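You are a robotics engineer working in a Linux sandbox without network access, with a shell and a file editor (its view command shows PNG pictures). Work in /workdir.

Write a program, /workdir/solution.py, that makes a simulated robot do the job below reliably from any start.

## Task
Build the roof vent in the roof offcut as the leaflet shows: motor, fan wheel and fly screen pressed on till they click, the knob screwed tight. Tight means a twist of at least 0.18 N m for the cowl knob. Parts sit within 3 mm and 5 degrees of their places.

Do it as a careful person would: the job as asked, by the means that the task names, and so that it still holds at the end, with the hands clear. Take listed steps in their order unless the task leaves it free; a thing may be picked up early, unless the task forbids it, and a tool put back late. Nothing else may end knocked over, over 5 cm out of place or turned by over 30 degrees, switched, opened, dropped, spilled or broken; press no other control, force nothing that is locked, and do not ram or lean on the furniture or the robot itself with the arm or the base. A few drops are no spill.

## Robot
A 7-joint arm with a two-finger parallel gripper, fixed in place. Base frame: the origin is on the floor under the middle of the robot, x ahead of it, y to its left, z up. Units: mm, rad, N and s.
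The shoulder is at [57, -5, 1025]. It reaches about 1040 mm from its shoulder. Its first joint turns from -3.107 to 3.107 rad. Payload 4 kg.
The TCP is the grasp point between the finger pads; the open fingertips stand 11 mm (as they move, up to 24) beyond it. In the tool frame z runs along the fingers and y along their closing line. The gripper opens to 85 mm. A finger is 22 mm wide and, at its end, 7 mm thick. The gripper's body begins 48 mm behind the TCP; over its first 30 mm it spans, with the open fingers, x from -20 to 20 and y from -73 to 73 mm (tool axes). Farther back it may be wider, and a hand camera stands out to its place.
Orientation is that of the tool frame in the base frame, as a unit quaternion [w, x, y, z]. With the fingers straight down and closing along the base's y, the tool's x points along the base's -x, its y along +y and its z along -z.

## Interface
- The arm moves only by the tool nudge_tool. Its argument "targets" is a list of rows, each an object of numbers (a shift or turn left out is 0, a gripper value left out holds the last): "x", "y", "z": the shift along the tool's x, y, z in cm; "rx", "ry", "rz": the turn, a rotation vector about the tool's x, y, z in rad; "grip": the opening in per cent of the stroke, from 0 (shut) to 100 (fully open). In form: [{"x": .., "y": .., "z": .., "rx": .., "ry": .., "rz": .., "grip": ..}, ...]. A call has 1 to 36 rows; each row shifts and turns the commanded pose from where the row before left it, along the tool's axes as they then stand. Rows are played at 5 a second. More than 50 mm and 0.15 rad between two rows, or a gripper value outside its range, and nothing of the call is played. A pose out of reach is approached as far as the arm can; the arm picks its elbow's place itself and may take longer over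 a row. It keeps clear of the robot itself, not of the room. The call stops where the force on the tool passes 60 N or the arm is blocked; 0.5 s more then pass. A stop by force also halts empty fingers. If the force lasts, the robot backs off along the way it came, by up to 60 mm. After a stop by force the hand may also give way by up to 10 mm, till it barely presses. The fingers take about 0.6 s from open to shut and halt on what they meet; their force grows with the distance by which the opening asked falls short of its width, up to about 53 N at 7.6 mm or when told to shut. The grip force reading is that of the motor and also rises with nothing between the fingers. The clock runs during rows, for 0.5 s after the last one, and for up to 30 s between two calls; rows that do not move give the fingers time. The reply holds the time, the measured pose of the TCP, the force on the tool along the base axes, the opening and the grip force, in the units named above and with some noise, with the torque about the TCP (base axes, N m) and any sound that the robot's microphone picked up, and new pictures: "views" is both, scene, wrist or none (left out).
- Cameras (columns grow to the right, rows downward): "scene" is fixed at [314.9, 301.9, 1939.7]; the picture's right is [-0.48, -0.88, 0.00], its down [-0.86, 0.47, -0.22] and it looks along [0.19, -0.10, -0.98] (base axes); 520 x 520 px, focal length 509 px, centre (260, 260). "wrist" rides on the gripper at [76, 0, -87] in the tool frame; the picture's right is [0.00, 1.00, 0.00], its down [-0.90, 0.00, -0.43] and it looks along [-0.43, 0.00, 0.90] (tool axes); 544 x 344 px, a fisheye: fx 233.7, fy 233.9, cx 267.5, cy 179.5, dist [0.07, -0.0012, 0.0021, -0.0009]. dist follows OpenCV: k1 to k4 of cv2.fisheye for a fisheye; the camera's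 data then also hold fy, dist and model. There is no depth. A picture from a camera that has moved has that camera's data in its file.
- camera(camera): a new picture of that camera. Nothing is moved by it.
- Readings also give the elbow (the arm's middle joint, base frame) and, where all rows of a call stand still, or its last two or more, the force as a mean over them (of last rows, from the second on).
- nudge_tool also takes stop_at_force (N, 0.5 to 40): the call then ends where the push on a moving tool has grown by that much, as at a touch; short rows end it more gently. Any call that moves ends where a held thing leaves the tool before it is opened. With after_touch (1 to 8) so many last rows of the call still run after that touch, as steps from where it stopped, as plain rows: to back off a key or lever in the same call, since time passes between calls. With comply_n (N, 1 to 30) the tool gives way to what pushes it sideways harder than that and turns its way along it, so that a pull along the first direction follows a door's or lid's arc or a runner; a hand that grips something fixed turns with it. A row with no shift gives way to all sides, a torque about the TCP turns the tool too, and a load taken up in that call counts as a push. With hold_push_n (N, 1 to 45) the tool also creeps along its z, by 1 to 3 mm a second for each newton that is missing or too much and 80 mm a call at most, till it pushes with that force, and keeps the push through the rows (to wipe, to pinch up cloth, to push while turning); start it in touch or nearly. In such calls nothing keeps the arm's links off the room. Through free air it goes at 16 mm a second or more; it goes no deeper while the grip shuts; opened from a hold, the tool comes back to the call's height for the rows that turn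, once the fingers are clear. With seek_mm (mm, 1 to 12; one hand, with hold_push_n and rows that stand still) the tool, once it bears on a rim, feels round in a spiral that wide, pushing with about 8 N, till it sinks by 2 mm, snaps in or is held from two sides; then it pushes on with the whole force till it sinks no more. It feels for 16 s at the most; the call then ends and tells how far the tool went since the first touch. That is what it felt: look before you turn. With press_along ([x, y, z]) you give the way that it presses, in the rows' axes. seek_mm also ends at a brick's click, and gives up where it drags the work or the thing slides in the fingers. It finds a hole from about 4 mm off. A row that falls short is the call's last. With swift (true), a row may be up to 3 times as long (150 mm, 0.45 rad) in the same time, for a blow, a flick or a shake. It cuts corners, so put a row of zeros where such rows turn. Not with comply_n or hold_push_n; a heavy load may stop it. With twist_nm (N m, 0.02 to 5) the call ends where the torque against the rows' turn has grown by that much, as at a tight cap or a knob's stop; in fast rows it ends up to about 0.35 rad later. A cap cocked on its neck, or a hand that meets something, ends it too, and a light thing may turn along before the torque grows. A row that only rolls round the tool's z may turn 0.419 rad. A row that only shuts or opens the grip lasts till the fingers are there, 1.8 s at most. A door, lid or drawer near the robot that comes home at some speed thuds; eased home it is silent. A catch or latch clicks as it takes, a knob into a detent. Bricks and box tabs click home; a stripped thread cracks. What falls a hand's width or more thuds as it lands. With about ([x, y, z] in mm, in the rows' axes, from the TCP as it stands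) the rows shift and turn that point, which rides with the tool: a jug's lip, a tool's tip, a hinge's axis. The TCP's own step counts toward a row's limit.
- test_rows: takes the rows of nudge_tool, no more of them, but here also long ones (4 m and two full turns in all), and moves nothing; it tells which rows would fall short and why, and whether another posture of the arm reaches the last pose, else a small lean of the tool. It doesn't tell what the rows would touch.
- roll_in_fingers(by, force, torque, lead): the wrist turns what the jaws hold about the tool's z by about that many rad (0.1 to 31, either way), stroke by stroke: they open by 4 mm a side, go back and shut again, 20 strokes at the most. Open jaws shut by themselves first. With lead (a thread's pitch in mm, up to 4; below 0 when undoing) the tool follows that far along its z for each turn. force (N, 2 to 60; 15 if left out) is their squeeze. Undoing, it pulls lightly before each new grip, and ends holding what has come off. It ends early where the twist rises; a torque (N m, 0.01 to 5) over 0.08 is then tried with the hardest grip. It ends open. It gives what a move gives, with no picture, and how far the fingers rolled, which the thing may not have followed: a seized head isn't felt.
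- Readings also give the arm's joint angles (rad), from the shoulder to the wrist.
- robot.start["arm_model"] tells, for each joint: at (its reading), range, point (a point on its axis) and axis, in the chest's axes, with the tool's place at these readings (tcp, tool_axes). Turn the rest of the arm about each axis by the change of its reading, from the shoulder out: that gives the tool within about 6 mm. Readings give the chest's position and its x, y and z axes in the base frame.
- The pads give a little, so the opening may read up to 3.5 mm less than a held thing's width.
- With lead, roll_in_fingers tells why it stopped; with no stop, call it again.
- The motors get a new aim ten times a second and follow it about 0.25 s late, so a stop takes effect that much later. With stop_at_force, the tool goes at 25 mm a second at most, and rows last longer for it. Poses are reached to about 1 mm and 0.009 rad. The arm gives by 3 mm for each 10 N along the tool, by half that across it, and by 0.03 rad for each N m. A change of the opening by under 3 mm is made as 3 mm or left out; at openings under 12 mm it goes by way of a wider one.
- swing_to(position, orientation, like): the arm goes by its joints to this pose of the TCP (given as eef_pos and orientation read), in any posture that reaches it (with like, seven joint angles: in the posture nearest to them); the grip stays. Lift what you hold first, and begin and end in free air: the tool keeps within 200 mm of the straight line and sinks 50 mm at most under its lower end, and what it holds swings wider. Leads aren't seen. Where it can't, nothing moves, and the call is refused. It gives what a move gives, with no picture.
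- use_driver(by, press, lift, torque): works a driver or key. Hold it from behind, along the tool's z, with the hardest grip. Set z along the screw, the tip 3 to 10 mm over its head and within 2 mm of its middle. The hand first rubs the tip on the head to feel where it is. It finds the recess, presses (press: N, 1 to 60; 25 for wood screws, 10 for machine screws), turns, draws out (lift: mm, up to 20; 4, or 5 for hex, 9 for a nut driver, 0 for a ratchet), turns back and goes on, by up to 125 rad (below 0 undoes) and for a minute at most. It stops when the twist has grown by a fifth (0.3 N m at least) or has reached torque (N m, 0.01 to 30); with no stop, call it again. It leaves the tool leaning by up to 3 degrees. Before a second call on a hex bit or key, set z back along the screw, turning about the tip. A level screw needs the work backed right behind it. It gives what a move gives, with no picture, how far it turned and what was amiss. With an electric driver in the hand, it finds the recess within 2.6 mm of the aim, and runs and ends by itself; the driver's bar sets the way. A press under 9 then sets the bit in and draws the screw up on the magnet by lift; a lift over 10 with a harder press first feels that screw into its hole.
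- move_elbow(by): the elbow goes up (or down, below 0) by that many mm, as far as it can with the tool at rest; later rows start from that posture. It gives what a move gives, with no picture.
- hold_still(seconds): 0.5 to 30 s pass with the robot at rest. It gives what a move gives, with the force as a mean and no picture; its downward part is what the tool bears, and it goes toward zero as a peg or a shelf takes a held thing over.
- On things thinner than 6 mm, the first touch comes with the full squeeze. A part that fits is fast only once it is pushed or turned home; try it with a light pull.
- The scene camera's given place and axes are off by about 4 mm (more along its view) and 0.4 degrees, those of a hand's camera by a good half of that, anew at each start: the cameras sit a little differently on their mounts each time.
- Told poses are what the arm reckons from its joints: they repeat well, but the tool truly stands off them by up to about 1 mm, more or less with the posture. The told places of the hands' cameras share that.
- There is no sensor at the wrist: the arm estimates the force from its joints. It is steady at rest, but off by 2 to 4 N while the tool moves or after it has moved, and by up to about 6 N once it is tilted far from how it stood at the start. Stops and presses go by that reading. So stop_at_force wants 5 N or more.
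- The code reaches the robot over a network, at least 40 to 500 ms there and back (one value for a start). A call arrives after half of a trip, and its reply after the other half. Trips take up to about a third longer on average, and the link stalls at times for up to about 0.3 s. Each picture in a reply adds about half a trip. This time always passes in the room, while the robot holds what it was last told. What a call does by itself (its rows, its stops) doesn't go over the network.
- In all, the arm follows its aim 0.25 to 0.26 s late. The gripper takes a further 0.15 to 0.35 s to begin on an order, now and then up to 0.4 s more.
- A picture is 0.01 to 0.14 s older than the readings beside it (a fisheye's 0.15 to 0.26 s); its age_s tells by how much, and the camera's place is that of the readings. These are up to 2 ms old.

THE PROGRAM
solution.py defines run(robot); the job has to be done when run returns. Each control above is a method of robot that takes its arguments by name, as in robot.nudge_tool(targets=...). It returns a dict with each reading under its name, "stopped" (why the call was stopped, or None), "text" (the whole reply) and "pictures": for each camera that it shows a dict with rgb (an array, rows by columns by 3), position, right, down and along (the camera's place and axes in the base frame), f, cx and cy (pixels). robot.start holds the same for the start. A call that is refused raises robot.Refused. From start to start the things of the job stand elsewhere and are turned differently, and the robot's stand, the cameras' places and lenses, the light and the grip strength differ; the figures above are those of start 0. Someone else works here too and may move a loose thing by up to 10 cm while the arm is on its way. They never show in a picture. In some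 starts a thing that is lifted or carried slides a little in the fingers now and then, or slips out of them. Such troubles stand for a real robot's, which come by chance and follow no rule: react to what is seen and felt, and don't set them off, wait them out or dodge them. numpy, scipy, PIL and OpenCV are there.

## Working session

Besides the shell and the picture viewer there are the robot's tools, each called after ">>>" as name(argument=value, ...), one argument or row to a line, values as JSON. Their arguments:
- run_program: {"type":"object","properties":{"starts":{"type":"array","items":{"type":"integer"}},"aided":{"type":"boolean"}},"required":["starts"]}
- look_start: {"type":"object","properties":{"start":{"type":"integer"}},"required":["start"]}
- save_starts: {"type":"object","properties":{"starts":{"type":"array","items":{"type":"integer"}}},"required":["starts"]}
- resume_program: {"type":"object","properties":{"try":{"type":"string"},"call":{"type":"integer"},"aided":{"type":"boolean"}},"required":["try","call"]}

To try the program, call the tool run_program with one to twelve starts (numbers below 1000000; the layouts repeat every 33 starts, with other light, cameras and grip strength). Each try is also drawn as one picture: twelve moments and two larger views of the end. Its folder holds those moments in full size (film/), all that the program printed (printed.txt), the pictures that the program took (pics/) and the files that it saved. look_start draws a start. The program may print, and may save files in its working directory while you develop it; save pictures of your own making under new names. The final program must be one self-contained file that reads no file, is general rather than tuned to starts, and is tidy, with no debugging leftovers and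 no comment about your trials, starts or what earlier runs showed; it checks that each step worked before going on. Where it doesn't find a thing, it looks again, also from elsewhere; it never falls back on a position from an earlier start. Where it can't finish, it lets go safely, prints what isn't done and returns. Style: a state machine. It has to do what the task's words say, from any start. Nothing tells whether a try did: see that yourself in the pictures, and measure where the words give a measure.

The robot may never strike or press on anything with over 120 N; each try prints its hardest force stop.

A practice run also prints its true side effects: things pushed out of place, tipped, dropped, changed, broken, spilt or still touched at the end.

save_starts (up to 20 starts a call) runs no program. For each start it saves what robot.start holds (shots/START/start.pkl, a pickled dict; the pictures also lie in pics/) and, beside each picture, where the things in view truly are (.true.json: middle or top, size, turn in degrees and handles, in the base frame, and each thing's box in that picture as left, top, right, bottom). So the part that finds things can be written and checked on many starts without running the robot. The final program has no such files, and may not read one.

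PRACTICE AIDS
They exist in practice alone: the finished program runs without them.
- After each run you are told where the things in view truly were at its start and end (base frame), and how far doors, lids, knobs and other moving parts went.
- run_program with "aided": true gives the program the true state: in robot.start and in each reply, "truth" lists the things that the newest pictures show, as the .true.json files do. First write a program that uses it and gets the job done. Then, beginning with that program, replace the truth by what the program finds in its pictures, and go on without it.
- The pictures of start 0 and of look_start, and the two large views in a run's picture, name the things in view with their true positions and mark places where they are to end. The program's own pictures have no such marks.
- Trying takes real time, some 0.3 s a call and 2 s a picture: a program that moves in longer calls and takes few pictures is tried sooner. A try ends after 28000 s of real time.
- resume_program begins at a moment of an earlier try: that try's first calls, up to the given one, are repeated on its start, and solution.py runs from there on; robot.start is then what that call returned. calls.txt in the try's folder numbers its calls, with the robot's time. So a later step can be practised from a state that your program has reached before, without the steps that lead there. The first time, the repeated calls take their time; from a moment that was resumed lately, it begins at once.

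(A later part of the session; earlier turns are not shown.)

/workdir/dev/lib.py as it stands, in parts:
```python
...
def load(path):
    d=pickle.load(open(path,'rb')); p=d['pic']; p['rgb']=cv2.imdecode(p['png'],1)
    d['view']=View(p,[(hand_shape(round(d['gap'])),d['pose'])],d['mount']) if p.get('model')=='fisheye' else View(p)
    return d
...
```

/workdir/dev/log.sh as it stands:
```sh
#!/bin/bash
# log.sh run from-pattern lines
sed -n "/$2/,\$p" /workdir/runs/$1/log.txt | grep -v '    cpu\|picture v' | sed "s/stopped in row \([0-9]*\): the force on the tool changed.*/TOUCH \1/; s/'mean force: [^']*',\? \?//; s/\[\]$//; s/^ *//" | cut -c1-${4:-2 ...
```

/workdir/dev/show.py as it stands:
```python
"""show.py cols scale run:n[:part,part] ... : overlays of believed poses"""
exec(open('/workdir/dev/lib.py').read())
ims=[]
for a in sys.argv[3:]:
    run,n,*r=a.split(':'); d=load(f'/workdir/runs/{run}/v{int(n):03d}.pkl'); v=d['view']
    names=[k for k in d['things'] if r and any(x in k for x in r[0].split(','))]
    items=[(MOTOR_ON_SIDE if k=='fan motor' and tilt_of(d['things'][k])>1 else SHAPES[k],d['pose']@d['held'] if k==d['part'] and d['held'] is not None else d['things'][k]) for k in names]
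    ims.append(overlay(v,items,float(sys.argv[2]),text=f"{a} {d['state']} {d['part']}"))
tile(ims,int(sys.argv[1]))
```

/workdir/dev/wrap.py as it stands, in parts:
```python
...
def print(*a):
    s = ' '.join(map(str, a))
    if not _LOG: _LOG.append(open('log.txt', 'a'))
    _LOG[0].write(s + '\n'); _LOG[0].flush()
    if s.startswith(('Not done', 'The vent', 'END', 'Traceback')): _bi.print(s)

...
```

```bash
cd /workdir; grep 'thing ' runs/025_start133/log.txt | cut -c1-150; python3 - <<'E'
import pickle
s=pickle.load(open('/workdir/runs/025_start133/s0017_recover.pkl','rb')); print({k:[round(r[3]) for r in v[1][1][:3]] for k,v in s['planner']['things'].items()})
E
dev/log.sh 025_start134 '== approach fan motor' 64 170 | grep -v '^== \(locate\|approach\)' | cut -c1-190; grep -n "passed 60\|60 N" runs/025_start134/log.txt | cut -c1-300
```

```text
{'roof offcut': [517, 250, 852], 'leaflet': [603, 284, 848], 'square seal': [360, 556, 852], 'fan wheel': [315, 297, 852], 'fly screen': [377, 33, 852], 'vent body': [596, 616, 852], 'fan motor': [389, 130, 866], 'cowl knob': [513, -74, 852], 'vent cowl': [681, -102, 852]}
[152] t362 nudge 1 g50  p[665.2, 149.4, 992.2] F[1.2, -2.6, 0.7] gap 50.2 q[0.3, 0.8, 0.2, 0.8, -0.2, 1.6, 0.1]  
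[153] t366 nudge 15  p[471.4, 37.9, 956.9] F[0.3, -0.5, 1.2] gap 49.5 q[0.3, 0.3, 0.3, 1.8, -0.1, 1.1, 0.1]  
fit fan motor sup 0.54/57 c[480.9  40.2 863.8] yaw 156.6 tilt 90.0 | true [481.0, 43.0, 864.0] yaw 73.0 tilt 90 err [-0.1 -2.8 -0.2]
fan motor: it is not where it was
[155] t370 nudge 1 g85  p[471.4, 37.9, 956.9] F[0.2, -0.4, 1.3] gap 85.1 q[0.3, 0.3, 0.3, 1.8, -0.1, 1.1, 0.1]  
[156] t374 nudge 16  p[467.1, 23.6, 990.1] F[1.5, 0.1, 0.5] gap 85.1 q[0.5, 0.3, 0.6, 1.7, -0.2, 1.2, -1.1]  
[158] t379 nudge 16  p[466.7, 23.6, 989.5] F[0.3, -1.9, 1.9] gap 85.1 q[0.3, 0.3, 0.3, 1.7, -0.1, 1.2, 0.1]  
[160] t384 nudge 16  p[466.4, 23.5, 989.9] F[0.4, -1.7, 0.7] gap 85.1 q[0.1, 0.3, 0.1, 1.7, -0.0, 1.1, 1.3]  
FOUND v048 APPROACH c[481.7  42.6 863.8] yaw 73.3 tilt 90.0 | true [481.0, 43.0, 864.0] yaw 73.0 tilt 90 err [ 0.7 -0.4 -0.2]
[162] t402 nudge 1 g50  p[466.4, 23.5, 989.8] F[0.3, -1.5, 1.1] gap 50.5 q[0.1, 0.3, 0.1, 1.7, -0.0, 1.1, 1.3]  
[163] t406 nudge 16  p[480.5, 36.7, 956.6] F[0.9, -1.1, 2.4] gap 50.5 q[0.3, 0.4, 0.3, 1.7, -0.1, 1.1, 0.1]  
fit fan motor sup 0.65/57 c[480.3  39.6 863.8] yaw 159.4 tilt 90.0 | true [481.0, 43.0, 864.0] yaw 73.0 tilt 90 err [-0.7 -3.4 -0.2]
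plan pick [486.  37. 877.] lean 0.00 span 457 q[ 0.1  0.5  0.   1.8  0.   0.8 -0.4]
plan put [486.  37. 877.] lean 0.00 span 457 q[ 0.1  0.5  0.   1.8 -0.   0.8  0.7]
== reach fan motor t406 call 164
[165] t412 nudge 10  p[485.6, 36.8, 911.4] F[0.3, -0.5, 1.4] gap 50.5 q[0.4, 0.4, 0.4, 1.8, -0.2, 0.9, -0.2]  
fit fan motor sup 0.64/55 c[480.4  34.8 863.8] yaw 163.9 tilt 90.0 | true [481.0, 43.0, 864.0] yaw 73.0 tilt 90 err [-0.6 -8.2 -0.2]
[167] t415 nudge 4  p[486.6, 33.3, 908.6] F[-0.3, -0.8, 0.2] gap 50.5 q[0.3, 0.4, 0.4, 1.8, -0.2, 0.9, -0.2]  
[168] t417 nudge 7 {'stop_at_force': 9} p[485.6, 33.1, 877.9] F[-0.1, -0.7, 2.0] gap 50.5 q[0.3, 0.5, 0.4, 1.8, -0.2, 0.9, -0.1]  
fit fan motor sup 0.35/52 c[478.6  34.2 863.8] yaw 167.3 tilt 90.0 | true [480.0, 45.0, 866.0] yaw 86.0 tilt 123 err [ -1.4 -10.8  -2.2]
== grasp fan motor t417 call 169
[170] t419 nudge 4  p[484.7, 33.5, 877.4] F[1.7, -0.2, 0.6] gap 50.5 q[0.3, 0.5, 0.3, 1.8, -0.2, 0.9, -0.1]  
[171] t421 nudge 4  p[484.5, 32.9, 877.2] F[1.2, -0.6, 0.5] gap 50.5 q[0.3, 0.5, 0.3, 1.8, -0.2, 0.8, -0.1]  
[172] t423 nudge 1 g0  p[484.5, 33.0, 877.4] F[0.7, -1.1, 0.8] gap 39.3 q[0.3, 0.5, 0.3, 1.8, -0.2, 0.8, -0.1]  
fan motor: the grip missed
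== recover fan motor t423 call 172
[173] t425 nudge 1 g50  p[484.3, 33.0, 877.1] F[0.6, -1.1, 0.7] gap 50.5 q[0.3, 0.5, 0.3, 1.8, -0.2, 0.8, -0.1]  
[174] t427 nudge 6  p[483.9, 32.7, 917.0] F[0.3, -0.9, -0.9] gap 50.5 q[0.3, 0.4, 0.4, 1.8, -0.2, 1.0, -0.1]  
[175] t428 nudge 1 g85  p[483.9, 32.7, 916.9] F[0.5, -0.8, -0.9] gap 85.1 q[0.3, 0.4, 0.4, 1.8, -0.2, 1.0, -0.1]  
[176] t433 nudge 16  p[499.8, 30.0, 1018.3] F[-0.7, -1.7, 0.3] gap 85.1 q[0.5, 0.4, 0.6, 1.6, -0.2, 1.3, -1.1]  
[178] t437 nudge 16  p[499.0, 29.0, 1018.6] F[1.6, -0.6, 0.4] gap 85.1 q[0.3, 0.3, 0.3, 1.5, -0.1, 1.3, 0.1]  
[180] t442 nudge 16  p[499.0, 30.1, 1018.6] F[0.9, -1.1, 0.8] gap 85.1 q[0.1, 0.3, 0.1, 1.5, -0.0, 1.3, 1.3]  
FOUND v054 APPROACH c[474.   33.2 863.8] yaw 70.9 tilt 90.0 | true [474.0, 33.0, 864.0] yaw 160.0 tilt 90 err [ 0.   0.2 -0.2]
[182] t465 nudge 1 g50  p[499.0, 30.1, 1018.6] F[0.6, -1.1, 0.4] gap 50.5 q[0.1, 0.3, 0.1, 1.5, -0.0, 1.3, 1.3]  
[183] t469 nudge 17  p[471.9, 27.2, 956.0] F[0.3, -0.7, 1.0] gap 50.5 q[0.3, 0.3, 0.3, 1.8, -0.1, 1.1, 0.1]  
fit fan motor sup 0.65/57 c[471.6  26.7 863.8] yaw 159.5 tilt 90.0 | true [474.0, 33.0, 864.0] yaw 160.0 tilt 90 err [-2.4 -6.3 -0.2]
plan pick [477.  25. 877.] lean 0.00 span 448 q[ 0.1  0.5  0.   1.9 -0.   0.8 -0.4]
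plan put [477.  25. 877.] lean 0.00 span 448 q[ 0.1  0.5  0.   1.9 -0.   0.8  0.7]
== reach fan motor t469 call 184
[185] t475 nudge 10  p[477.1, 24.7, 911.2] F[0.3, -2.0, 1.2] gap 50.5 q[0.3, 0.4, 0.4, 1.8, -0.2, 0.9, -0.2]  
fit fan motor sup 0.60/55 c[472.2  24.1 863.8] yaw 164.7 tilt 90.0 | true [474.0, 33.0, 864.0] yaw 160.0 tilt 90 err [-1.8 -8.9 -0.2]
[187] t477 nudge 4  p[478.5, 22.0, 908.5] F[-0.6, -0.7, -0.4] gap 50.5 q[0.3, 0.4, 0.3, 1.8, -0.2, 0.9, -0.1]  
[188] t479 nudge 6 {'stop_at_force': 9} p[478.0, 23.0, 877.8] F[1.0, -0.9, 2.3] gap 50.5 q[0.3, 0.5, 0.3, 1.9, -0.2, 0.8, -0.1]  
fit fan motor sup 0.31/52 c[475.6  25.3 863.8] yaw 160.2 tilt 90.0 | true [474.0, 35.0, 866.0] yaw 89.0 tilt 125 err [ 1.6 -9.7 -2.2]
fan motor: it has been moved
== recover fan motor t479 call 189
[190] t481 nudge 1 g50  p[478.0, 22.9, 878.2] F[0.7, -1.2, 2.0] gap 50.5 q[0.3, 0.5, 0.3, 1.9, -0.2, 0.8, -0.1]  
[191] t483 nudge 6  p[478.4, 23.3, 917.6] F[-0.1, -0.1, -0.8] gap 50.5 q[0.3, 0.4, 0.4, 1.8, -0.2, 1.0, -0.1]  
[192] t485 nudge 1 g85  p[478.3, 23.3, 917.6] F[0.0, -0.6, -0.6] gap 85.1 q[0.3, 0.4, 0.4, 1.8, -0.2, 0.9, -0.1]  
[193] t489 nudge 16  p[491.9, 18.4, 1019.4] F[-0.8, -1.6, -0.2] gap 85.1 q[0.4, 0.3, 0.6, 1.6, -0.2, 1.3, -1.1]  
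[195] t494 nudge 16  p[492.2, 18.3, 1018.1] F[0.1, -0.8, 0.9] gap 85.1 q[0.3, 0.3, 0.3, 1.6, -0.1, 1.3, 0.1]  
[197] t499 nudge 16  p[492.4, 18.3, 1018.5] F[-1.1, -2.3, 1.1] gap 85.1 q[0.1, 0.3, 0.1, 1.6, -0.0, 1.3, 1.3]  
FOUND v060 APPROACH c[470.4  24.6 863.8] yaw 70.9 tilt 90.0 | true [470.0, 24.0, 864.0] yaw 160.0 tilt 90 err [ 0.4  0.6 -0.2]
[199] t520 nudge 1 g50  p[492.4, 18.3, 1018.5] F[-1.2, -2.3, 0.9] gap 50.5 q[0.1, 0.3, 0.1, 1.6, -0.0, 1.3, 1.3]  
[200] t524 nudge 17  p[467.9, 18.9, 956.1] F[0.8, -0.2, 0.5] gap 50.5 q[0.3, 0.3, 0.3, 1.8, -0.1, 1.1, 0.1]  
fit fan motor sup 0.85/86 c[470.7  24.7 863.8] yaw 70.7 tilt 90.0 | true [470.0, 24.0, 864.0] yaw 160.0 tilt 90 err [ 0.7  0.7 -0.2]
plan pick [473.  31. 876.] lean 0.78 span 544 q[ 0.5  0.8  0.   1.5  0.5  1.5 -2.6]
806:      [417] t1023 nudge 1 g0  p[467.6, 94.2, 897.3] F[-0.8, 0.3, -0.2] gap 0.0 q[0.3, 0.4, 0.0, 1.8, -0.0, 0.9, 0.1] stopped in row 1: the force on the tool passed its limit at 60 N (the readings are from after the stop); the commanded pose is now the measured one ['mean force: [-1.07, -0.89, 3.
810:      [418] t1025 nudge 1 g44  p[467.5, 94.1, 897.6] F[-0.9, 0.4, -0.3] gap 44.6 q[0.3, 0.4, 0.0, 1.8, -0.0, 0.9, 0.1]  ['mean force: [-0.93, 0.33, -0.22]', 'stops so far: 1, the hardest at 60 N']
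811:      [419] t1027 nudge 6  p[467.1, 94.4, 936.7] F[-1.8, -0.2, -1.7] gap 44.6 q[0.3, 0.4, 0.0, 1.8, -0.0, 1.0, 0.1]  ['mean force: [-1.77, -0.39, -1.55]', 'stops so far: 1, the hardest at 60 N']
814:      [420] t1029 nudge 1 g85  p[467.4, 94.5, 937.5] F[-1.9, 0.3, -2.0] gap 85.1 q[0.3, 0.4, 0.0, 1.8, -0.0, 1.0, 0.1]  ['mean force: [-1.88, 0.13, -1.92]', 'stops so far: 1, the hardest at 60 N']
815:      [421] t1033 nudge 17  p[465.1, 93.5, 1018.3] F[-0.8, -1.6, -0.6] gap 85.1 q[0.1, 0.3, -0.2, 1.6, 0.1, 1.2, 1.2]  ['mean force: [-0.6, -1.58, -0.67]', 'stops so far: 1, the hardest at 60 N']
817:      [423] t1038 nudge 16  p[465.7, 94.6, 1018.6] F[-0.7, -1.4, -0.7] gap 85.1 q[0.2, 0.3, 0.0, 1.6, -0.0, 1.2, 0.0]  ['mean force: [-0.57, -1.14, -0.3]', 'stops so far: 1, the hardest at 60 N']
819:      [425] t1043 nudge 16  p[465.6, 95.0, 1018.6] F[-0.3, -0.3, 1.0] gap 85.1 q[0.4, 0.3, 0.2, 1.6, -0.1, 1.3, -1.2]  ['mean force: [-0.36, -0.33, 0.86]', 'stops so far: 1, the hardest at 60 N']
824:      [427] t1052 nudge 1 g44  p[465.6, 95.0, 1018.7] F[-0.4, -0.3, 1.1] gap 44.6 q[0.4, 0.3, 0.2, 1.6, -0.1, 1.3, -1.2]  ['mean force: [-0.29, -0.39, 1.0]', 'stops so far: 1, the hardest at 60 N']
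825:      [428] t1057 nudge 17  p[468.2, 87.4, 959.4] F[0.0, -1.1, 0.6] gap 44.6 q[0.2, 0.3, 0.0, 1.7, -0.0, 1.1, 0.0]  ['mean force: [-0.19, -1.03, 0.33]', 'stops so far: 1, the hardest at 60 N']
832:      [430] t1060 nudge 8  p[467.6, 88.8, 915.2] F[-0.5, -0.2, 0.5] gap 44.6 q[0.2, 0.4, 0.0, 1.8, -0.0, 0.9, 0.1]  ['mean force: [-0.37, -0.16, 0.25]', 'stops so far: 1, the hardest at 60 N']
835:      [432] t1063 nudge 4  p[467.7, 87.4, 912.2] F[-1.1, -0.5, 0.6] gap 44.6 q[0.2, 0.4, 0.0, 1.8, -0.0, 0.9, 0.1]  ['mean force: [-1.11, -0.52, 0.4]', 'stops so far: 1, the hardest at 60 N']
836:      [433] t1065 nudge 4 {'stop_at_force': 9} p[467.5, 89.1, 895.7] F[0.1, -1.2, 1.4] gap 44.6 q[0.2, 0.4, 0.0, 1.8, -0.0, 0.9, 0.1]  ['stops so far: 1, the hardest at 60 N']
841:      [435] t1067 nudge 4  p[468.3, 86.9, 894.9] F[-0.5, -0.6, 1.5] gap 44.6 q[0.2, 0.4, 0.0, 1.8, -0.0, 0.9, 0.1]  ['mean force: [-0.48, -0.62, 1.48]', 'stops so far: 1, the hardest at 60 N']
842:      [436] t1069 nudge 4  p[467.5, 87.6, 893.8] F[-0.4, 0.0, 2.2] gap 44.6 q[0.2, 0.4, 0.0, 1.8, -0.0, 0.9, 0.1]  ['mean force: [-0.46, 0.14, 2.14]', 'stops so far: 1, the hardest at 60 N']
843:      [437] t1071 nudge 1 g0  p[467.8, 87.7, 895.8] F[-1.1, 0.5, 3.2] gap 0.0 q[0.2, 0.4, 0.0, 1.8, -0.0, 0.9, 0.1]  ['mean force: [-1.08, 0.28, 2.98]', 'stops so far: 1, the hardest at 60 N']
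847:      [438] t1073 nudge 1 g44  p[467.9, 87.9, 893.8] F[-0.8, -1.3, 1.5] gap 43.6 q[0.2, 0.4, 0.0, 1.8, -0.0, 0.9, 0.1]  ['mean force: [-0.66, -0.68, 2.43]', 'stops so far: 1, the hardest at 60 N']
848:      [439] t1075 nudge 6  p[467.8, 87.9, 934.2] F[-0.1, -1.1, -1.7] gap 43.6 q[0.2, 0.4, 0.0, 1.8, -0.0, 1.0, 0.1]  ['mean force: [-0.01, -1.14, -1.55]', 'stops so far: 1, the hardest at 60 N']
851:      [440] t1077 nudge 1 g85  p[467.7, 87.9, 934.0] F[0.0, -1.1, -1.7] gap 85.1 q[0.2, 0.4, 0.0, 1.8, -0.0, 1.0, 0.1]  ['mean force: [0.01, -1.12, -1.7]', 'stops so far: 1, the hardest at 60 N']
852:      [441] t1081 nudge 17  p[467.5, 87.6, 1018.5] F[-0.9, -0.4, 0.9] gap 85.1 q[0.1, 0.3, -0.2, 1.6, 0.1, 1.2, 1.2]  ['mean force: [-0.79, -0.39, 0.86]', 'stops so far: 1, the hardest at 60 N']
854:      [443] t1086 nudge 16  p[468.0, 86.6, 1018.0] F[-0.7, -0.8, 1.1] gap 85.1 q[0.2, 0.3, 0.0, 1.6, -0.0, 1.2, 0.0]  ['mean force: [-0.61, -0.81, 1.13]', 'stops so far: 1, the hardest at 60 N']
856:      [445] t1091 nudge 16  p[467.2, 87.8, 1019.0] F[-0.8, -1.1, -0.1] gap 85.1 q[0.4, 0.3, 0.3, 1.6, -0.1, 1.2, -1.2]  ['mean force: [-0.82, -1.09, -0.12]', 'stops so far: 1, the hardest at 60 N']
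861:      [447] t1100 nudge 1 g44  p[467.2, 87.8, 1018.9] F[-0.7, -1.1, 0.0] gap 43.9 q[0.4, 0.3, 0.3, 1.6, -0.1, 1.2, -1.2]  ['mean force: [-0.77, -1.16, -0.04]', 'stops so far: 1, the hardest at 60 N']
862:      [448] t1105 nudge 17  p[467.8, 87.1, 960.6] F[-1.6, -1.0, 0.7] gap 43.9 q[0.2, 0.3, 0.0, 1.7, -0.0, 1.1, 0.0]  ['mean force: [-1.47, -0.9, 0.64]', 'stops so far: 1, the hardest at 60 N']
869:      [450] t1108 nudge 8  p[468.2, 87.3, 915.1] F[-1.1, -1.7, 2.0] gap 43.9 q[0.2, 0.4, 0.0, 1.8, -0.0, 0.9, 0.1]  ['mean force: [-1.04, -1.58, 1.49]', 'stops so far: 1, the hardest at 60 N']
872:      [452] t1111 nudge 4  p[468.5, 86.8, 912.0] F[-1.1, -0.9, 1.0] gap 43.9 q[0.2, 0.4, 0.0, 1.8, -0.0, 0.9, 0.1]  ['mean force: [-0.96, -1.26, 1.1]', 'stops so far: 1, the hardest at 60 N']
873:      [453] t1113 nudge 4 {'stop_at_force': 9} p[468.7, 86.8, 896.1] F[-0.9, -1.3, 0.9] gap 43.9 q[0.2, 0.4, 0.0, 1.8, -0.0, 0.9, 0.1]  ['stops so far: 1, the hardest at 60 N']
878:      [455] t1115 nudge 4  p[467.9, 87.4, 894.5] F[-1.6, -0.9, 0.9] gap 43.9 q[0.2, 0.4, 0.0, 1.8, -0.0, 0.9, 0.1]  ['mean force: [-1.53, -0.82, 0.81]', 'stops so far: 1, the hardest at 60 N']
879:      [456] t1117 nudge 4  p[468.6, 86.8, 894.4] F[-1.9, -0.3, -0.3] gap 43.9 q[0.2, 0.4, 0.0, 1.8, -0.0, 0.9, 0.1]  ['mean force: [-1.83, -0.3, -0.25]', 'stops so far: 1, the hardest at 60 N']
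880:      [457] t1119 nudge 1 g0  p[469.2, 86.8, 895.5] F[-1.3, -1.2, 2.0] gap 0.0 q[0.2, 0.4, 0.0, 1.8, -0.0, 0.9, 0.1]  ['mean force: [-1.61, -0.88, 1.47]', 'stops so far: 1, the hardest at 60 N']
884:      [458] t1120 nudge 1 g44  p[468.6, 86.7, 894.6] F[-1.1, -1.5, -0.8] gap 43.9 q[0.2, 0.4, 0.0, 1.8, -0.0, 0.9, 0.1]  ['mean force: [-0.89, -1.6, 0.65]', 'stops so far: 1, the hardest at 60 N']
885:      [459] t1122 nudge 6  p[468.3, 87.0, 934.2] F[-1.2, -0.6, -0.6] gap 43.9 q[0.2, 0.4, 0.0, 1.8, -0.0, 1.0, 0.1]  ['mean force: [-1.21, -0.55, -0.42]', 'stops so far: 1, the hardest at 60 N']
888:      [460] t1124 nudge 1 g85  p[468.3, 87.0, 934.1] F[-1.3, -0.4, -0.6] gap 85.1 q[0.2, 0.4, 0.0, 1.8, -0.0, 1.0, 0.1]  ['mean force: [-1.3, -0.45, -0.62]', 'stops so far: 1, the hardest at 60 N']
889:      [461] t1129 nudge 17  p[468.2, 86.9, 1018.8] F[-0.1, 0.6, 0.3] gap 85.1 q[0.1, 0.3, -0.2, 1.6, 0.1, 1.2, 1.2]  ['mean force: [-0.16, 0.33, 0.18]', 'stops so far: 1, the hardest at 60 N']
891:      [463] t1134 nudge 16  p[468.1, 87.0, 1018.4] F[-0.9, -0.9, -0.5] gap 85.1 q[0.2, 0.3, 0.0, 1.6, -0.0, 1.2, 0.0]  ['mean force: [-0.98, -0.95, -0.47]', 'stops so far: 1, the hardest at 60 N']
893:      [465] t1138 nudge 16  p[467.8, 86.9, 1018.5] F[-1.4, -0.9, -0.9] gap 85.1 q[0.4, 0.3, 0.2, 1.6, -0.1, 1.2, -1.2]  ['mean force: [-1.2, -0.9, -0.73]', 'stops so far: 1, the hardest at 60 N']
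898:      [467] t1148 nudge 1 g44  p[467.8, 86.9, 1018.5] F[-1.3, -0.9, -0.6] gap 44.6 q[0.4, 0.3, 0.2, 1.6, -0.1, 1.2, -1.2]  ['mean force: [-1.29, -0.8, -0.64]', 'stops so far: 1, the hardest at 60 N']
899:      [468] t1153 nudge 17  p[469.0, 85.7, 959.9] F[-0.8, 0.0, 1.2] gap 44.6 q[0.2, 0.3, 0.0, 1.7, -0.0, 1.1, 0.0]  ['mean force: [-0.7, -0.15, 0.79]', 'stops so far: 1, the hardest at 60 N']
906:      [470] t1156 nudge 8  p[469.4, 85.8, 914.7] F[-1.4, -0.6, 0.1] gap 44.6 q[0.2, 0.4, 0.0, 1.8, -0.0, 0.9, 0.1]  ['mean force: [-1.13, -0.64, -0.26]', 'stops so far: 1, the hardest at 60 N']
909:      [472] t1159 nudge 4  p[469.3, 85.8, 911.9] F[-1.1, -0.3, 0.0] gap 44.6 q[0.2, 0.4, 0.0, 1.8, -0.0, 0.9, 0.1]  ['mean force: [-0.92, -0.29, 0.01]', 'stops so far: 1, the hardest at 60 N']
910:      [473] t1161 nudge 4 {'stop_at_force': 9} p[468.2, 84.7, 894.8] F[-0.3, -0.2, 0.8] gap 44.6 q[0.2, 0.4, 0.0, 1.8, -0.0, 0.9, 0.1]  ['stops so far: 1, the hardest at 60 N']
915:      [475] t1163 nudge 4  p[468.6, 86.7, 894.2] F[-0.7, -1.7, 1.3] gap 44.6 q[0.2, 0.4, 0.0, 1.8, -0.0, 0.9, 0.1]  ['mean force: [-0.69, -1.46, 1.33]', 'stops so far: 1, the hardest at 60 N']
916:      [476] t1165 nudge 4  p[468.7, 85.4, 894.4] F[-1.3, -0.3, 2.0] gap 44.6 q[0.2, 0.4, 0.0, 1.8, 0.0, 0.9, 0.1]  ['mean force: [-1.3, -0.33, 1.96]', 'stops so far: 1, the hardest at 60 N']
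917:      [477] t1166 nudge 1 g0  p[469.2, 85.7, 895.6] F[-1.5, -0.2, 3.0] gap 0.0 q[0.2, 0.4, 0.0, 1.8, 0.0, 0.9, 0.1]  ['mean force: [-1.5, -0.29, 2.74]', 'stops so far: 1, the hardest at 60 N']
921:      [478] t1168 nudge 1 g44  p[468.9, 85.4, 894.0] F[-1.1, -1.2, 0.9] gap 44.6 q[0.2, 0.4, 0.0, 1.8, 0.0, 0.9, 0.1]  ['mean force: [-1.32, -0.62, 1.91]', 'stops so far: 1, the hardest at 60 N']
922:      [479] t1170 nudge 6  p[469.1, 85.0, 934.2] F[-0.3, -0.2, -0.9] gap 44.6 q[0.2, 0.4, 0.0, 1.8, 0.0, 1.0, 0.1]  ['mean force: [-0.32, -0.32, -0.82]', 'stops so far: 1, the hardest at 60 N']
925:      [480] t1172 nudge 1 g85  p[469.0, 84.9, 934.1] F[-0.3, -0.2, -1.1] gap 85.1 q[0.2, 0.4, 0.0, 1.8, 0.0, 1.0, 0.1]  ['mean force: [-0.3, -0.28, -0.97]', 'stops so far: 1, the hardest at 60 N']
926:      [481] t1176 nudge 17  p[468.6, 85.4, 1018.9] F[-2.2, -1.8, 1.5] gap 85.1 q[0.1, 0.3, -0.2, 1.6, 0.1, 1.3, 1.2]  ['mean force: [-1.83, -1.68, 1.45]', 'stops so far: 1, the hardest at 60 N']
928:      [483] t1181 nudge 16  p[468.7, 85.6, 1018.6] F[-0.7, -0.4, 0.1] gap 85.1 q[0.2, 0.3, 0.0, 1.6, -0.0, 1.2, 0.0]  ['mean force: [-0.69, -0.61, 0.07]', 'stops so far: 1, the hardest at 60 N']
930:      [485] t1186 nudge 16  p[468.4, 85.3, 1018.6] F[-0.4, -1.0, -0.7] gap 85.1 q[0.4, 0.3, 0.2, 1.6, -0.1, 1.2, -1.2]  ['mean force: [-0.38, -1.03, -0.55]', 'stops so far: 1, the hardest at 60 N']
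935:      [487] t1195 nudge 1 g44  p[468.5, 85.3, 1018.6] F[-0.3, -1.0, -0.8] gap 43.6 q[0.4, 0.3, 0.2, 1.6, -0.1, 1.2, -1.2]  ['mean force: [-0.25, -1.05, -0.73]', 'stops so far: 1, the hardest at 60 N']
936:      [488] t1200 nudge 17  p[470.5, 83.7, 959.9] F[-1.8, -1.0, -0.1] gap 43.6 q[0.2, 0.3, 0.0, 1.7, -0.0, 1.1, 0.0]  ['mean force: [-1.6, -1.11, -0.21]', 'stops so far: 1, the hardest at 60 N']
943:      [490] t1203 nudge 8  p[468.8, 84.3, 914.9] F[-1.0, -0.7, -0.1] gap 43.6 q[0.2, 0.4, 0.0, 1.8, -0.0, 0.9, 0.1]  ['mean force: [-1.0, -0.75, -0.13]', 'stops so far: 1, the hardest at 60 N']
946:      [492] t1206 nudge 4  p[470.0, 83.7, 911.9] F[0.4, -0.8, 1.7] gap 43.6 q[0.2, 0.4, 0.0, 1.8, -0.0, 0.9, 0.1]  ['mean force: [0.37, -0.74, 1.56]', 'stops so far: 1, the hardest at 60 N']
947:      [493] t1207 nudge 4 {'stop_at_force': 9} p[469.9, 84.4, 895.3] F[-0.9, -1.8, 1.4] gap 43.6 q[0.2, 0.4, 0.0, 1.8, -0.0, 0.9, 0.1]  ['stops so far: 1, the hardest at 60 N']
952:      [495] t1210 nudge 4  p[468.9, 83.8, 894.5] F[0.1, -1.5, 1.8] gap 43.6 q[0.2, 0.4, 0.0, 1.8, -0.0, 0.9, 0.1]  ['mean force: [0.16, -1.47, 1.79]', 'stops so far: 1, the hardest at 60 N']
953:      [496] t1212 nudge 4  p[469.0, 84.0, 894.2] F[0.3, -1.1, 2.0] gap 43.6 q[0.2, 0.4, 0.0, 1.8, -0.0, 0.9, 0.1]  ['mean force: [0.33, -1.11, 1.98]', 'stops so far: 1, the hardest at 60 N']
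954:      [497] t1214 nudge 1 g0  p[470.0, 83.7, 895.5] F[-1.5, 0.2, 3.7] gap 0.0 q[0.2, 0.4, 0.0, 1.8, -0.0, 0.9, 0.1]  ['mean force: [-1.05, -0.45, 3.12]', 'stops so far: 1, the hardest at 60 N']
958:      [498] t1215 nudge 1 g44  p[469.5, 83.7, 893.8] F[-0.8, -0.5, -0.5] gap 43.9 q[0.2, 0.4, 0.0, 1.8, -0.0, 0.9, 0.1]  ['mean force: [-1.03, -0.47, 1.89]', 'stops so far: 1, the hardest at 60 N']
959:      [499] t1217 nudge 6  p[469.6, 83.9, 933.7] F[-1.2, -1.5, -1.2] gap 43.9 q[0.2, 0.4, 0.0, 1.8, 0.0, 1.0, 0.1]  ['mean force: [-1.25, -1.59, -0.98]', 'stops so far: 1, the hardest at 60 N']
962:      [500] t1220 nudge 1 g85  p[469.5, 83.9, 933.5] F[-1.2, -1.6, -1.0] gap 85.1 q[0.2, 0.4, 0.0, 1.8, 0.0, 1.0, 0.1]  ['mean force: [-1.26, -1.53, -1.1]', 'stops so far: 1, the hardest at 60 N']
963:      [501] t1224 nudge 18  p[469.7, 83.5, 1018.5] F[-0.7, -1.1, -0.6] gap 85.1 q[0.1, 0.3, -0.2, 1.6, 0.1, 1.3, 1.2]  ['mean force: [-0.68, -1.18, -0.53]', 'stops so far: 1, the hardest at 60 N']
965:      [503] t1229 nudge 16  p[469.5, 83.1, 1018.3] F[-0.8, -1.7, -0.4] gap 85.1 q[0.2, 0.3, 0.0, 1.6, -0.0, 1.2, 0.0]  ['mean force: [-0.73, -1.63, -0.48]', 'stops so far: 1, the hardest at 60 N']
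967:      [505] t1234 nudge 16  p[469.4, 83.4, 1018.9] F[-1.9, -0.6, 0.2] gap 85.1 q[0.4, 0.3, 0.2, 1.6, -0.1, 1.2, -1.2]  ['mean force: [-1.67, -0.72, 0.27]', 'stops so far: 1, the hardest at 60 N']
972:      [507] t1245 nudge 1 g44  p[469.4, 83.4, 1018.9] F[-1.9, -0.6, 0.3] gap 44.6 q[0.4, 0.3, 0.2, 1.6, -0.1, 1.2, -1.2]  ['mean force: [-1.93, -0.59, 0.32]', 'stops so far: 1, the hardest at 60 N']
973:      [508] t1249 nudge 17  p[470.5, 82.6, 960.2] F[-1.1, -0.7, 1.5] gap 44.6 q[0.2, 0.3, 0.0, 1.7, 0.0, 1.1, 0.0]  ['mean force: [-1.16, -0.75, 1.03]', 'stops so far: 1, the hardest at 60 N']
980:      [510] t1253 nudge 8  p[470.3, 83.3, 914.8] F[-0.9, -0.8, 0.5] gap 44.6 q[0.2, 0.4, -0.0, 1.8, 0.0, 0.9, 0.1]  ['mean force: [-0.8, -0.87, 0.37]', 'stops so far: 1, the hardest at 60 N']
983:      [512] t1255 nudge 4  p[470.6, 83.3, 912.2] F[-0.5, -1.0, 1.5] gap 44.6 q[0.2, 0.4, -0.0, 1.8, 0.0, 0.9, 0.1]  ['mean force: [-0.47, -0.81, 1.37]', 'stops so far: 1, the hardest at 60 N']
984:      [513] t1257 nudge 4 {'stop_at_force': 9} p[470.7, 83.3, 895.6] F[-0.7, -2.0, 0.9] gap 44.6 q[0.2, 0.4, -0.0, 1.8, 0.0, 0.9, 0.1]  ['stops so far: 1, the hardest at 60 N']
989:      [515] t1259 nudge 4  p[470.2, 82.4, 894.8] F[-1.3, -0.4, 1.2] gap 44.6 q[0.2, 0.4, 0.0, 1.8, 0.0, 0.9, 0.1]  ['mean force: [-1.28, -0.57, 1.14]', 'stops so far: 1, the hardest at 60 N']
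990:      [516] t1261 nudge 4  p[470.9, 83.3, 893.7] F[-1.5, -0.1, 0.6] gap 44.6 q[0.2, 0.4, -0.0, 1.8, 0.0, 0.9, 0.1]  ['mean force: [-1.53, -0.19, 0.57]', 'stops so far: 1, the hardest at 60 N']
991:      [517] t1263 nudge 1 g0  p[471.5, 84.1, 895.5] F[-0.3, -0.5, 4.3] gap 0.0 q[0.2, 0.4, -0.0, 1.8, 0.0, 0.9, 0.1]  ['mean force: [-0.7, -0.19, 3.37]', 'stops so far: 1, the hardest at 60 N']
995:      [518] t1265 nudge 1 g44  p[470.6, 83.4, 893.8] F[-0.8, -1.4, 0.7] gap 43.6 q[0.2, 0.4, -0.0, 1.8, 0.0, 0.9, 0.1]  ['mean force: [-0.74, -1.28, 2.67]', 'stops so far: 1, the hardest at 60 N']
996:      [519] t1267 nudge 6  p[471.2, 83.8, 933.8] F[-2.0, -0.7, -1.9] gap 43.6 q[0.2, 0.4, -0.0, 1.8, 0.0, 1.0, 0.1]  ['mean force: [-2.0, -0.56, -1.65]', 'stops so far: 1, the hardest at 60 N']
999:      [520] t1269 nudge 1 g85  p[471.2, 83.8, 933.7] F[-2.0, -0.7, -1.9] gap 85.1 q[0.2, 0.4, -0.0, 1.8, 0.0, 1.0, 0.1]  ['mean force: [-1.99, -0.62, -1.88]', 'stops so far: 1, the hardest at 60 N']
1000:      [521] t1273 nudge 17  p[470.9, 82.8, 1018.7] F[-1.2, -0.3, 0.3] gap 85.1 q[0.0, 0.3, -0.2, 1.6, 0.1, 1.3, 1.2]  ['mean force: [-1.0, -0.43, 0.22]', 'stops so far: 1, the hardest at 60 N']
1002:      [523] t1278 nudge 16  p[470.7, 82.3, 1018.7] F[-1.3, -0.7, -1.3] gap 85.1 q[0.2, 0.3, -0.0, 1.6, 0.0, 1.3, 0.0]  ['mean force: [-1.17, -0.72, -1.12]', 'stops so far: 1, the hardest at 60 N']
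1004:      [525] t1282 nudge 16  p[470.9, 82.6, 1018.1] F[-1.3, -1.9, 0.4] gap 85.1 q[0.4, 0.3, 0.3, 1.6, -0.1, 1.2, -1.2]  ['mean force: [-1.29, -1.99, 0.41]', 'stops so far: 1, the hardest at 60 N']
1009:      [527] t1293 nudge 1 g44  p[470.9, 82.6, 1018.1] F[-1.3, -2.0, 0.5] gap 43.9 q[0.4, 0.3, 0.3, 1.6, -0.1, 1.2, -1.2]  ['mean force: [-1.33, -2.05, 0.53]', 'stops so far: 1, the hardest at 60 N']
1010:      [528] t1297 nudge 17  p[466.9, 96.4, 960.5] F[-0.6, -0.2, 1.5] gap 43.9 q[0.2, 0.3, 0.0, 1.7, -0.0, 1.1, 0.0]  ['mean force: [-0.57, -0.4, 0.9]', 'stops so far: 1, the hardest at 60 N']
1017:      [530] t1301 nudge 8  p[468.1, 95.9, 915.2] F[-1.8, -1.9, 1.2] gap 43.9 q[0.2, 0.4, -0.0, 1.8, 0.0, 0.9, 0.0]  ['mean force: [-1.59, -1.71, 0.88]', 'stops so far: 1, the hardest at 60 N']
1020:      [532] t1303 nudge 4  p[467.5, 96.8, 911.6] F[-1.3, -0.9, 1.7] gap 43.9 q[0.2, 0.4, -0.0, 1.8, 0.0, 0.9, 0.0]  ['mean force: [-1.21, -0.9, 1.61]', 'stops so far: 1, the hardest at 60 N']
1021:      [533] t1305 nudge 4 {'stop_at_force': 9} p[467.0, 96.1, 895.7] F[-1.1, -1.3, 2.0] gap 43.9 q[0.2, 0.4, -0.0, 1.8, 0.0, 0.9, 0.0]  ['stops so far: 1, the hardest at 60 N']
1026:      [535] t1307 nudge 4  p[467.0, 96.3, 895.0] F[-0.5, -1.1, 1.3] gap 43.9 q[0.2, 0.4, -0.0, 1.8, 0.0, 0.9, 0.0]  ['mean force: [-0.63, -1.06, 1.25]', 'stops so far: 1, the hardest at 60 N']
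1027:      [536] t1309 nudge 1 g0  p[467.0, 96.3, 895.5] F[-0.7, -1.3, 1.1] gap 0.0 q[0.2, 0.4, -0.0, 1.8, 0.0, 0.9, 0.0]  ['mean force: [-0.72, -1.09, 1.35]', 'stops so far: 1, the hardest at 60 N']
1031:      [537] t1311 nudge 1 g44  p[466.7, 96.1, 895.0] F[-1.4, -0.7, 0.5] gap 43.9 q[0.2, 0.4, -0.0, 1.8, 0.0, 0.9, 0.0]  ['mean force: [-1.06, -0.86, 1.01]', 'stops so far: 1, the hardest at 60 N']
1032:      [538] t1313 nudge 6  p[467.0, 95.8, 935.5] F[-0.1, -0.7, -1.8] gap 43.9 q[0.2, 0.4, -0.0, 1.8, 0.0, 1.0, 0.0]  ['mean force: [-0.17, -0.63, -1.59]', 'stops so far: 1, the hardest at 60 N']
1035:      [539] t1315 nudge 1 g85  p[466.9, 95.8, 935.4] F[-0.1, -0.7, -1.8] gap 84.8 q[0.2, 0.4, -0.0, 1.8, 0.0, 1.0, 0.0]  ['mean force: [-0.08, -0.67, -1.8]', 'stops so far: 1, the hardest at 60 N']
1036:      [540] t1320 nudge 17  p[467.5, 95.8, 1018.1] F[-0.4, -2.0, -0.1] gap 84.8 q[0.0, 0.3, -0.2, 1.6, 0.1, 1.2, 1.2]  ['mean force: [-0.58, -1.91, 0.0]', 'stops so far: 1, the hardest at 60 N']
1038:      [542] t1324 nudge 16  p[468.0, 95.5, 1018.2] F[-1.9, -1.3, 0.1] gap 84.8 q[0.2, 0.3, -0.0, 1.6, -0.0, 1.2, 0.0]  ['mean force: [-1.82, -1.22, -0.02]', 'stops so far: 1, the hardest at 60 N']
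1040:      [544] t1329 nudge 16  p[466.6, 95.9, 1018.5] F[-0.7, -2.4, -0.3] gap 84.8 q[0.4, 0.3, 0.2, 1.6, -0.1, 1.2, -1.2]  ['mean force: [-0.73, -2.39, -0.3]', 'stops so far: 1, the hardest at 60 N']
1045:      [546] t1339 nudge 1 g44  p[466.7, 96.0, 1018.4] F[-0.2, -2.5, -0.7] gap 44.9 q[0.4, 0.3, 0.2, 1.6, -0.1, 1.2, -1.2]  ['mean force: [-0.26, -2.46, -0.62]', 'stops so far: 1, the hardest at 60 N']
1046:      [547] t1343 nudge 17  p[467.7, 95.7, 961.0] F[-0.5, -1.3, 0.4] gap 44.9 q[0.2, 0.3, 0.0, 1.7, 0.0, 1.1, 0.0]  ['mean force: [-0.43, -1.05, 0.37]', 'stops so far: 1, the hardest at 60 N']
1053:      [549] t1347 nudge 8  p[468.0, 95.6, 916.2] F[-1.0, -0.1, 0.4] gap 44.9 q[0.2, 0.4, -0.0, 1.8, 0.0, 0.9, 0.0]  ['mean force: [-0.98, -0.18, 0.32]', 'stops so far: 1, the hardest at 60 N']
1056:      [551] t1350 nudge 4  p[467.6, 95.2, 913.1] F[-1.8, -0.9, -0.8] gap 44.9 q[0.2, 0.4, -0.0, 1.8, 0.0, 0.9, 0.0]  ['mean force: [-1.47, -0.83, -0.32]', 'stops so far: 1, the hardest at 60 N']
1057:      [552] t1351 nudge 4 {'stop_at_force': 9} p[467.8, 95.7, 895.5] F[-1.4, -1.1, 0.9] gap 44.9 q[0.2, 0.4, -0.0, 1.8, 0.0, 0.9, 0.0]  ['stops so far: 1, the hardest at 60 N']
1062:      [554] t1354 nudge 4  p[467.9, 95.6, 895.2] F[-1.9, -0.7, 1.1] gap 44.9 q[0.2, 0.4, -0.0, 1.8, 0.0, 0.9, 0.1]  ['mean force: [-1.86, -0.66, 1.18]', 'stops so far: 1, the hardest at 60 N']
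1063:      [555] t1355 nudge 4  p[467.5, 95.9, 894.9] F[-0.8, -0.9, 1.4] gap 44.9 q[0.2, 0.4, -0.0, 1.8, 0.0, 0.9, 0.0]  ['mean force: [-0.83, -1.0, 1.48]', 'stops so far: 1, the hardest at 60 N']
1064:      [556] t1357 nudge 1 g0  p[467.5, 96.0, 895.8] F[-1.9, -2.0, 3.0] gap 0.0 q[0.2, 0.4, -0.0, 1.8, 0.0, 0.9, 0.0]  ['mean force: [-1.44, -1.38, 2.35]', 'stops so far: 1, the hardest at 60 N']
1068:      [557] t1359 nudge 1 g55  p[467.5, 95.7, 894.8] F[-0.1, -0.8, 0.8] gap 55.1 q[0.2, 0.4, -0.0, 1.8, 0.0, 0.9, 0.0]  ['mean force: [-0.76, -1.2, 1.72]', 'stops so far: 1, the hardest at 60 N']
1069:      [558] t1361 nudge 9  p[467.3, 96.3, 974.6] F[-1.1, -0.1, 0.3] gap 55.1 q[0.2, 0.3, -0.0, 1.7, 0.0, 1.1, 0.0]  ['mean force: [-0.95, -0.17, 0.38]', 'stops so far: 1, the hardest at 60 N']
```

```bash
cd /workdir; dev/log.sh 025_start135 '== align vent body' 36 190; python3 dev/show.py 3 1 025_start133:1 025_start133:3 025_start133:5 025_start133:2 025_start133:4 025_start133:6
```

```text
== align vent body t130 call 59
fit roof offcut sup 1.00/11 c[714.  149.9 870.2] yaw 0.2 tilt 0.0 | true [715.0, 150.0, 870.0] yaw -90.0 tilt 0 err [-1.  -0.1  0.2]
fit vent body sup 0.76/106 c[711.8 150.4 934.7] yaw -0.1 tilt 0.7 | true [712.0, 151.0, 936.0] yaw 92.0 tilt 2 err [-0.2 -0.6 -1.3]
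fit vent body sup 0.86/103 c[711.1 150.6 935. ] yaw 2.3 tilt 2.4 | true [712.0, 151.0, 936.0] yaw 92.0 tilt 2 err [-0.9 -0.4 -1. ]
fit vent body sup 0.83/102 c[710.6 150.8 935.2] yaw 1.3 tilt 3.8 | true [712.0, 151.0, 936.0] yaw 92.0 tilt 2 err [-1.4 -0.2 -0.8]
[61] t133 nudge 5  p[696.8, 196.5, 953.0] F[0.2, -0.7, 0.6] gap 7.9 q[0.2, 0.6, -0.1, 2.0, -0.2, -0.4, 0.3]  
fit roof offcut sup 0.83/23 c[714.1 149.7 870.3] yaw 0.2 tilt 0.0 | true [715.0, 150.0, 870.0] yaw -90.0 tilt 0 err [-0.9 -0.3  0.3]
fit vent body sup 0.73/104 c[714.2 150.1 928.8] yaw 0.4 tilt 0.3 | true [714.0, 150.0, 930.0] yaw 93.0 tilt 2 err [ 0.2  0.1 -1.2]
fit vent body sup 0.86/102 c[713.5 150.3 928.9] yaw 2.6 tilt 2.2 | true [714.0, 150.0, 930.0] yaw 93.0 tilt 2 err [-0.5  0.3 -1.1]
fit vent body sup 0.86/102 c[713.5 150.3 928.8] yaw 2.7 tilt 2.2 | true [714.0, 150.0, 930.0] yaw 93.0 tilt 2 err [-0.5  0.3 -1.2]
[63] t136 nudge 4  p[696.7, 195.9, 949.7] F[0.6, -1.5, -0.2] gap 7.6 q[0.2, 0.6, -0.1, 2.0, -0.3, -0.4, 0.3]  
[64] t138 nudge 4  p[696.7, 195.9, 950.5] F[0.4, -0.7, 0.0] gap 7.6 q[0.2, 0.6, -0.1, 2.0, -0.2, -0.4, 0.3]  
== set_down vent body t138 call 64
[65] t140 nudge 14 {'stop_at_force': 6} p[697.2, 196.6, 947.3] F[0.1, -0.3, 1.8] gap 7.9 q[0.2, 0.6, -0.1, 2.0, -0.2, -0.4, 0.3] TOUCH 5
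[66] t142 nudge 12 {'stop_at_force': 9} p[696.5, 196.1, 947.4] F[0.5, -1.2, 3.9] gap 7.9 q[0.2, 0.6, -0.1, 2.0, -0.2, -0.4, 0.3] TOUCH 5
[67] t145 nudge 5 {'hold_push_n': 10, 'seek_mm': 4} p[696.0, 199.4, 938.5] F[1.0, 0.7, 1.1] gap 7.6 q[0.3, 0.6, -0.0, 2.0, -0.3, -0.5, 0.3] stopped in row 5: it sank and bears again, or is h
[68] t147 nudge 5 {'hold_push_n': 2} p[696.0, 199.4, 938.8] F[0.5, 0.4, 0.5] gap 7.6 q[0.3, 0.6, -0.0, 2.0, -0.3, -0.5, 0.3]  
[69] t149 nudge 6  p[695.9, 199.2, 951.3] F[-0.3, -0.2, -0.6] gap 7.2 q[0.3, 0.6, -0.0, 2.0, -0.3, -0.4, 0.3]  
vent body: it did not go onto its seat
== align vent body t149 call 69
fit roof offcut sup 1.00/10 c[717.1 149.4 871.4] yaw 0.2 tilt 0.0 | true [715.0, 150.0, 870.0] yaw -90.0 tilt 0 err [ 2.1 -0.6  1.4]
fit vent body sup 0.69/105 c[714.1 151.4 932.4] yaw -0.5 tilt 4.5 | true [714.0, 152.0, 932.0] yaw 92.0 tilt 7 err [ 0.1 -0.6  0.4]
fit vent body sup 0.86/105 c[713.7 151.3 931.8] yaw 2.8 tilt 6.7 | true [714.0, 152.0, 932.0] yaw 92.0 tilt 7 err [-0.3 -0.7 -0.2]
fit vent body sup 0.86/105 c[713.7 151.3 931.8] yaw 2.9 tilt 6.7 | true [714.0, 152.0, 932.0] yaw 92.0 tilt 7 err [-0.3 -0.7 -0.2]
[71] t153 nudge 6  p[700.3, 197.5, 953.9] F[0.5, 1.2, -0.4] gap 7.2 q[0.3, 0.6, -0.0, 1.9, -0.4, -0.3, 0.3]  
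fit roof offcut sup 1.00/12 c[714.  149.7 870.1] yaw 0.2 tilt 0.0 | true [715.0, 150.0, 870.0] yaw -90.0 tilt 0 err [-1.  -0.3  0.1]
fit vent body sup 0.82/105 c[714.2 150.5 929.7] yaw 0.2 tilt 0.5 | true [715.0, 151.0, 930.0] yaw 90.0 tilt 1 err [-0.8 -0.5 -0.3]
fit vent body sup 0.83/105 c[714.1 150.5 929.6] yaw 0.3 tilt 1.2 | true [715.0, 151.0, 930.0] yaw 90.0 tilt 1 err [-0.9 -0.5 -0.4]
fit vent body sup 0.85/105 c[714.1 150.5 929.6] yaw 0.3 tilt 1.2 | true [715.0, 151.0, 930.0] yaw 90.0 tilt 1 err [-0.9 -0.5 -0.4]
[73] t156 nudge 4  p[700.4, 196.1, 950.1] F[-0.8, -1.8, 0.0] gap 7.2 q[0.3, 0.6, -0.0, 1.9, -0.4, -0.3, 0.3]  
[74] t157 nudge 4  p[700.0, 197.3, 950.6] F[0.0, -1.1, 0.5] gap 7.2 q[0.3, 0.6, -0.0, 1.9, -0.4, -0.3, 0.3]  
[75] t159 nudge 4  p[700.6, 196.6, 949.9] F[-0.9, 0.6, -0.2] gap 7.2 q[0.3, 0.6, -0.0, 1.9, -0.4, -0.3, 0.3]  
== set_down vent body t159 call 75
[76] t161 nudge 13 {'stop_at_force': 6} p[700.6, 196.3, 944.9] F[-0.6, -0.6, 0.6] gap 7.2 q[0.3, 0.6, -0.0, 1.9, -0.4, -0.3, 0.3] TOUCH 6
[77] t163 nudge 11 {'stop_at_force': 9} p[700.7, 196.7, 942.9] F[-0.4, -0.7, 0.4] gap 7.2 q[0.3, 0.6, -0.0, 1.9, -0.4, -0.3, 0.3] TOUCH 6
[78] t181 nudge 5 {'hold_push_n': 10, 'seek_mm': 4} p[699.5, 196.8, 932.0] F[-11.4, -2.2, 9.3] gap 7.2 q[0.3, 0.6, -0.0, 1.9, -0.3, -0.3, 0.2]  ['the tool went since the first touch: [-1.0, 
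```

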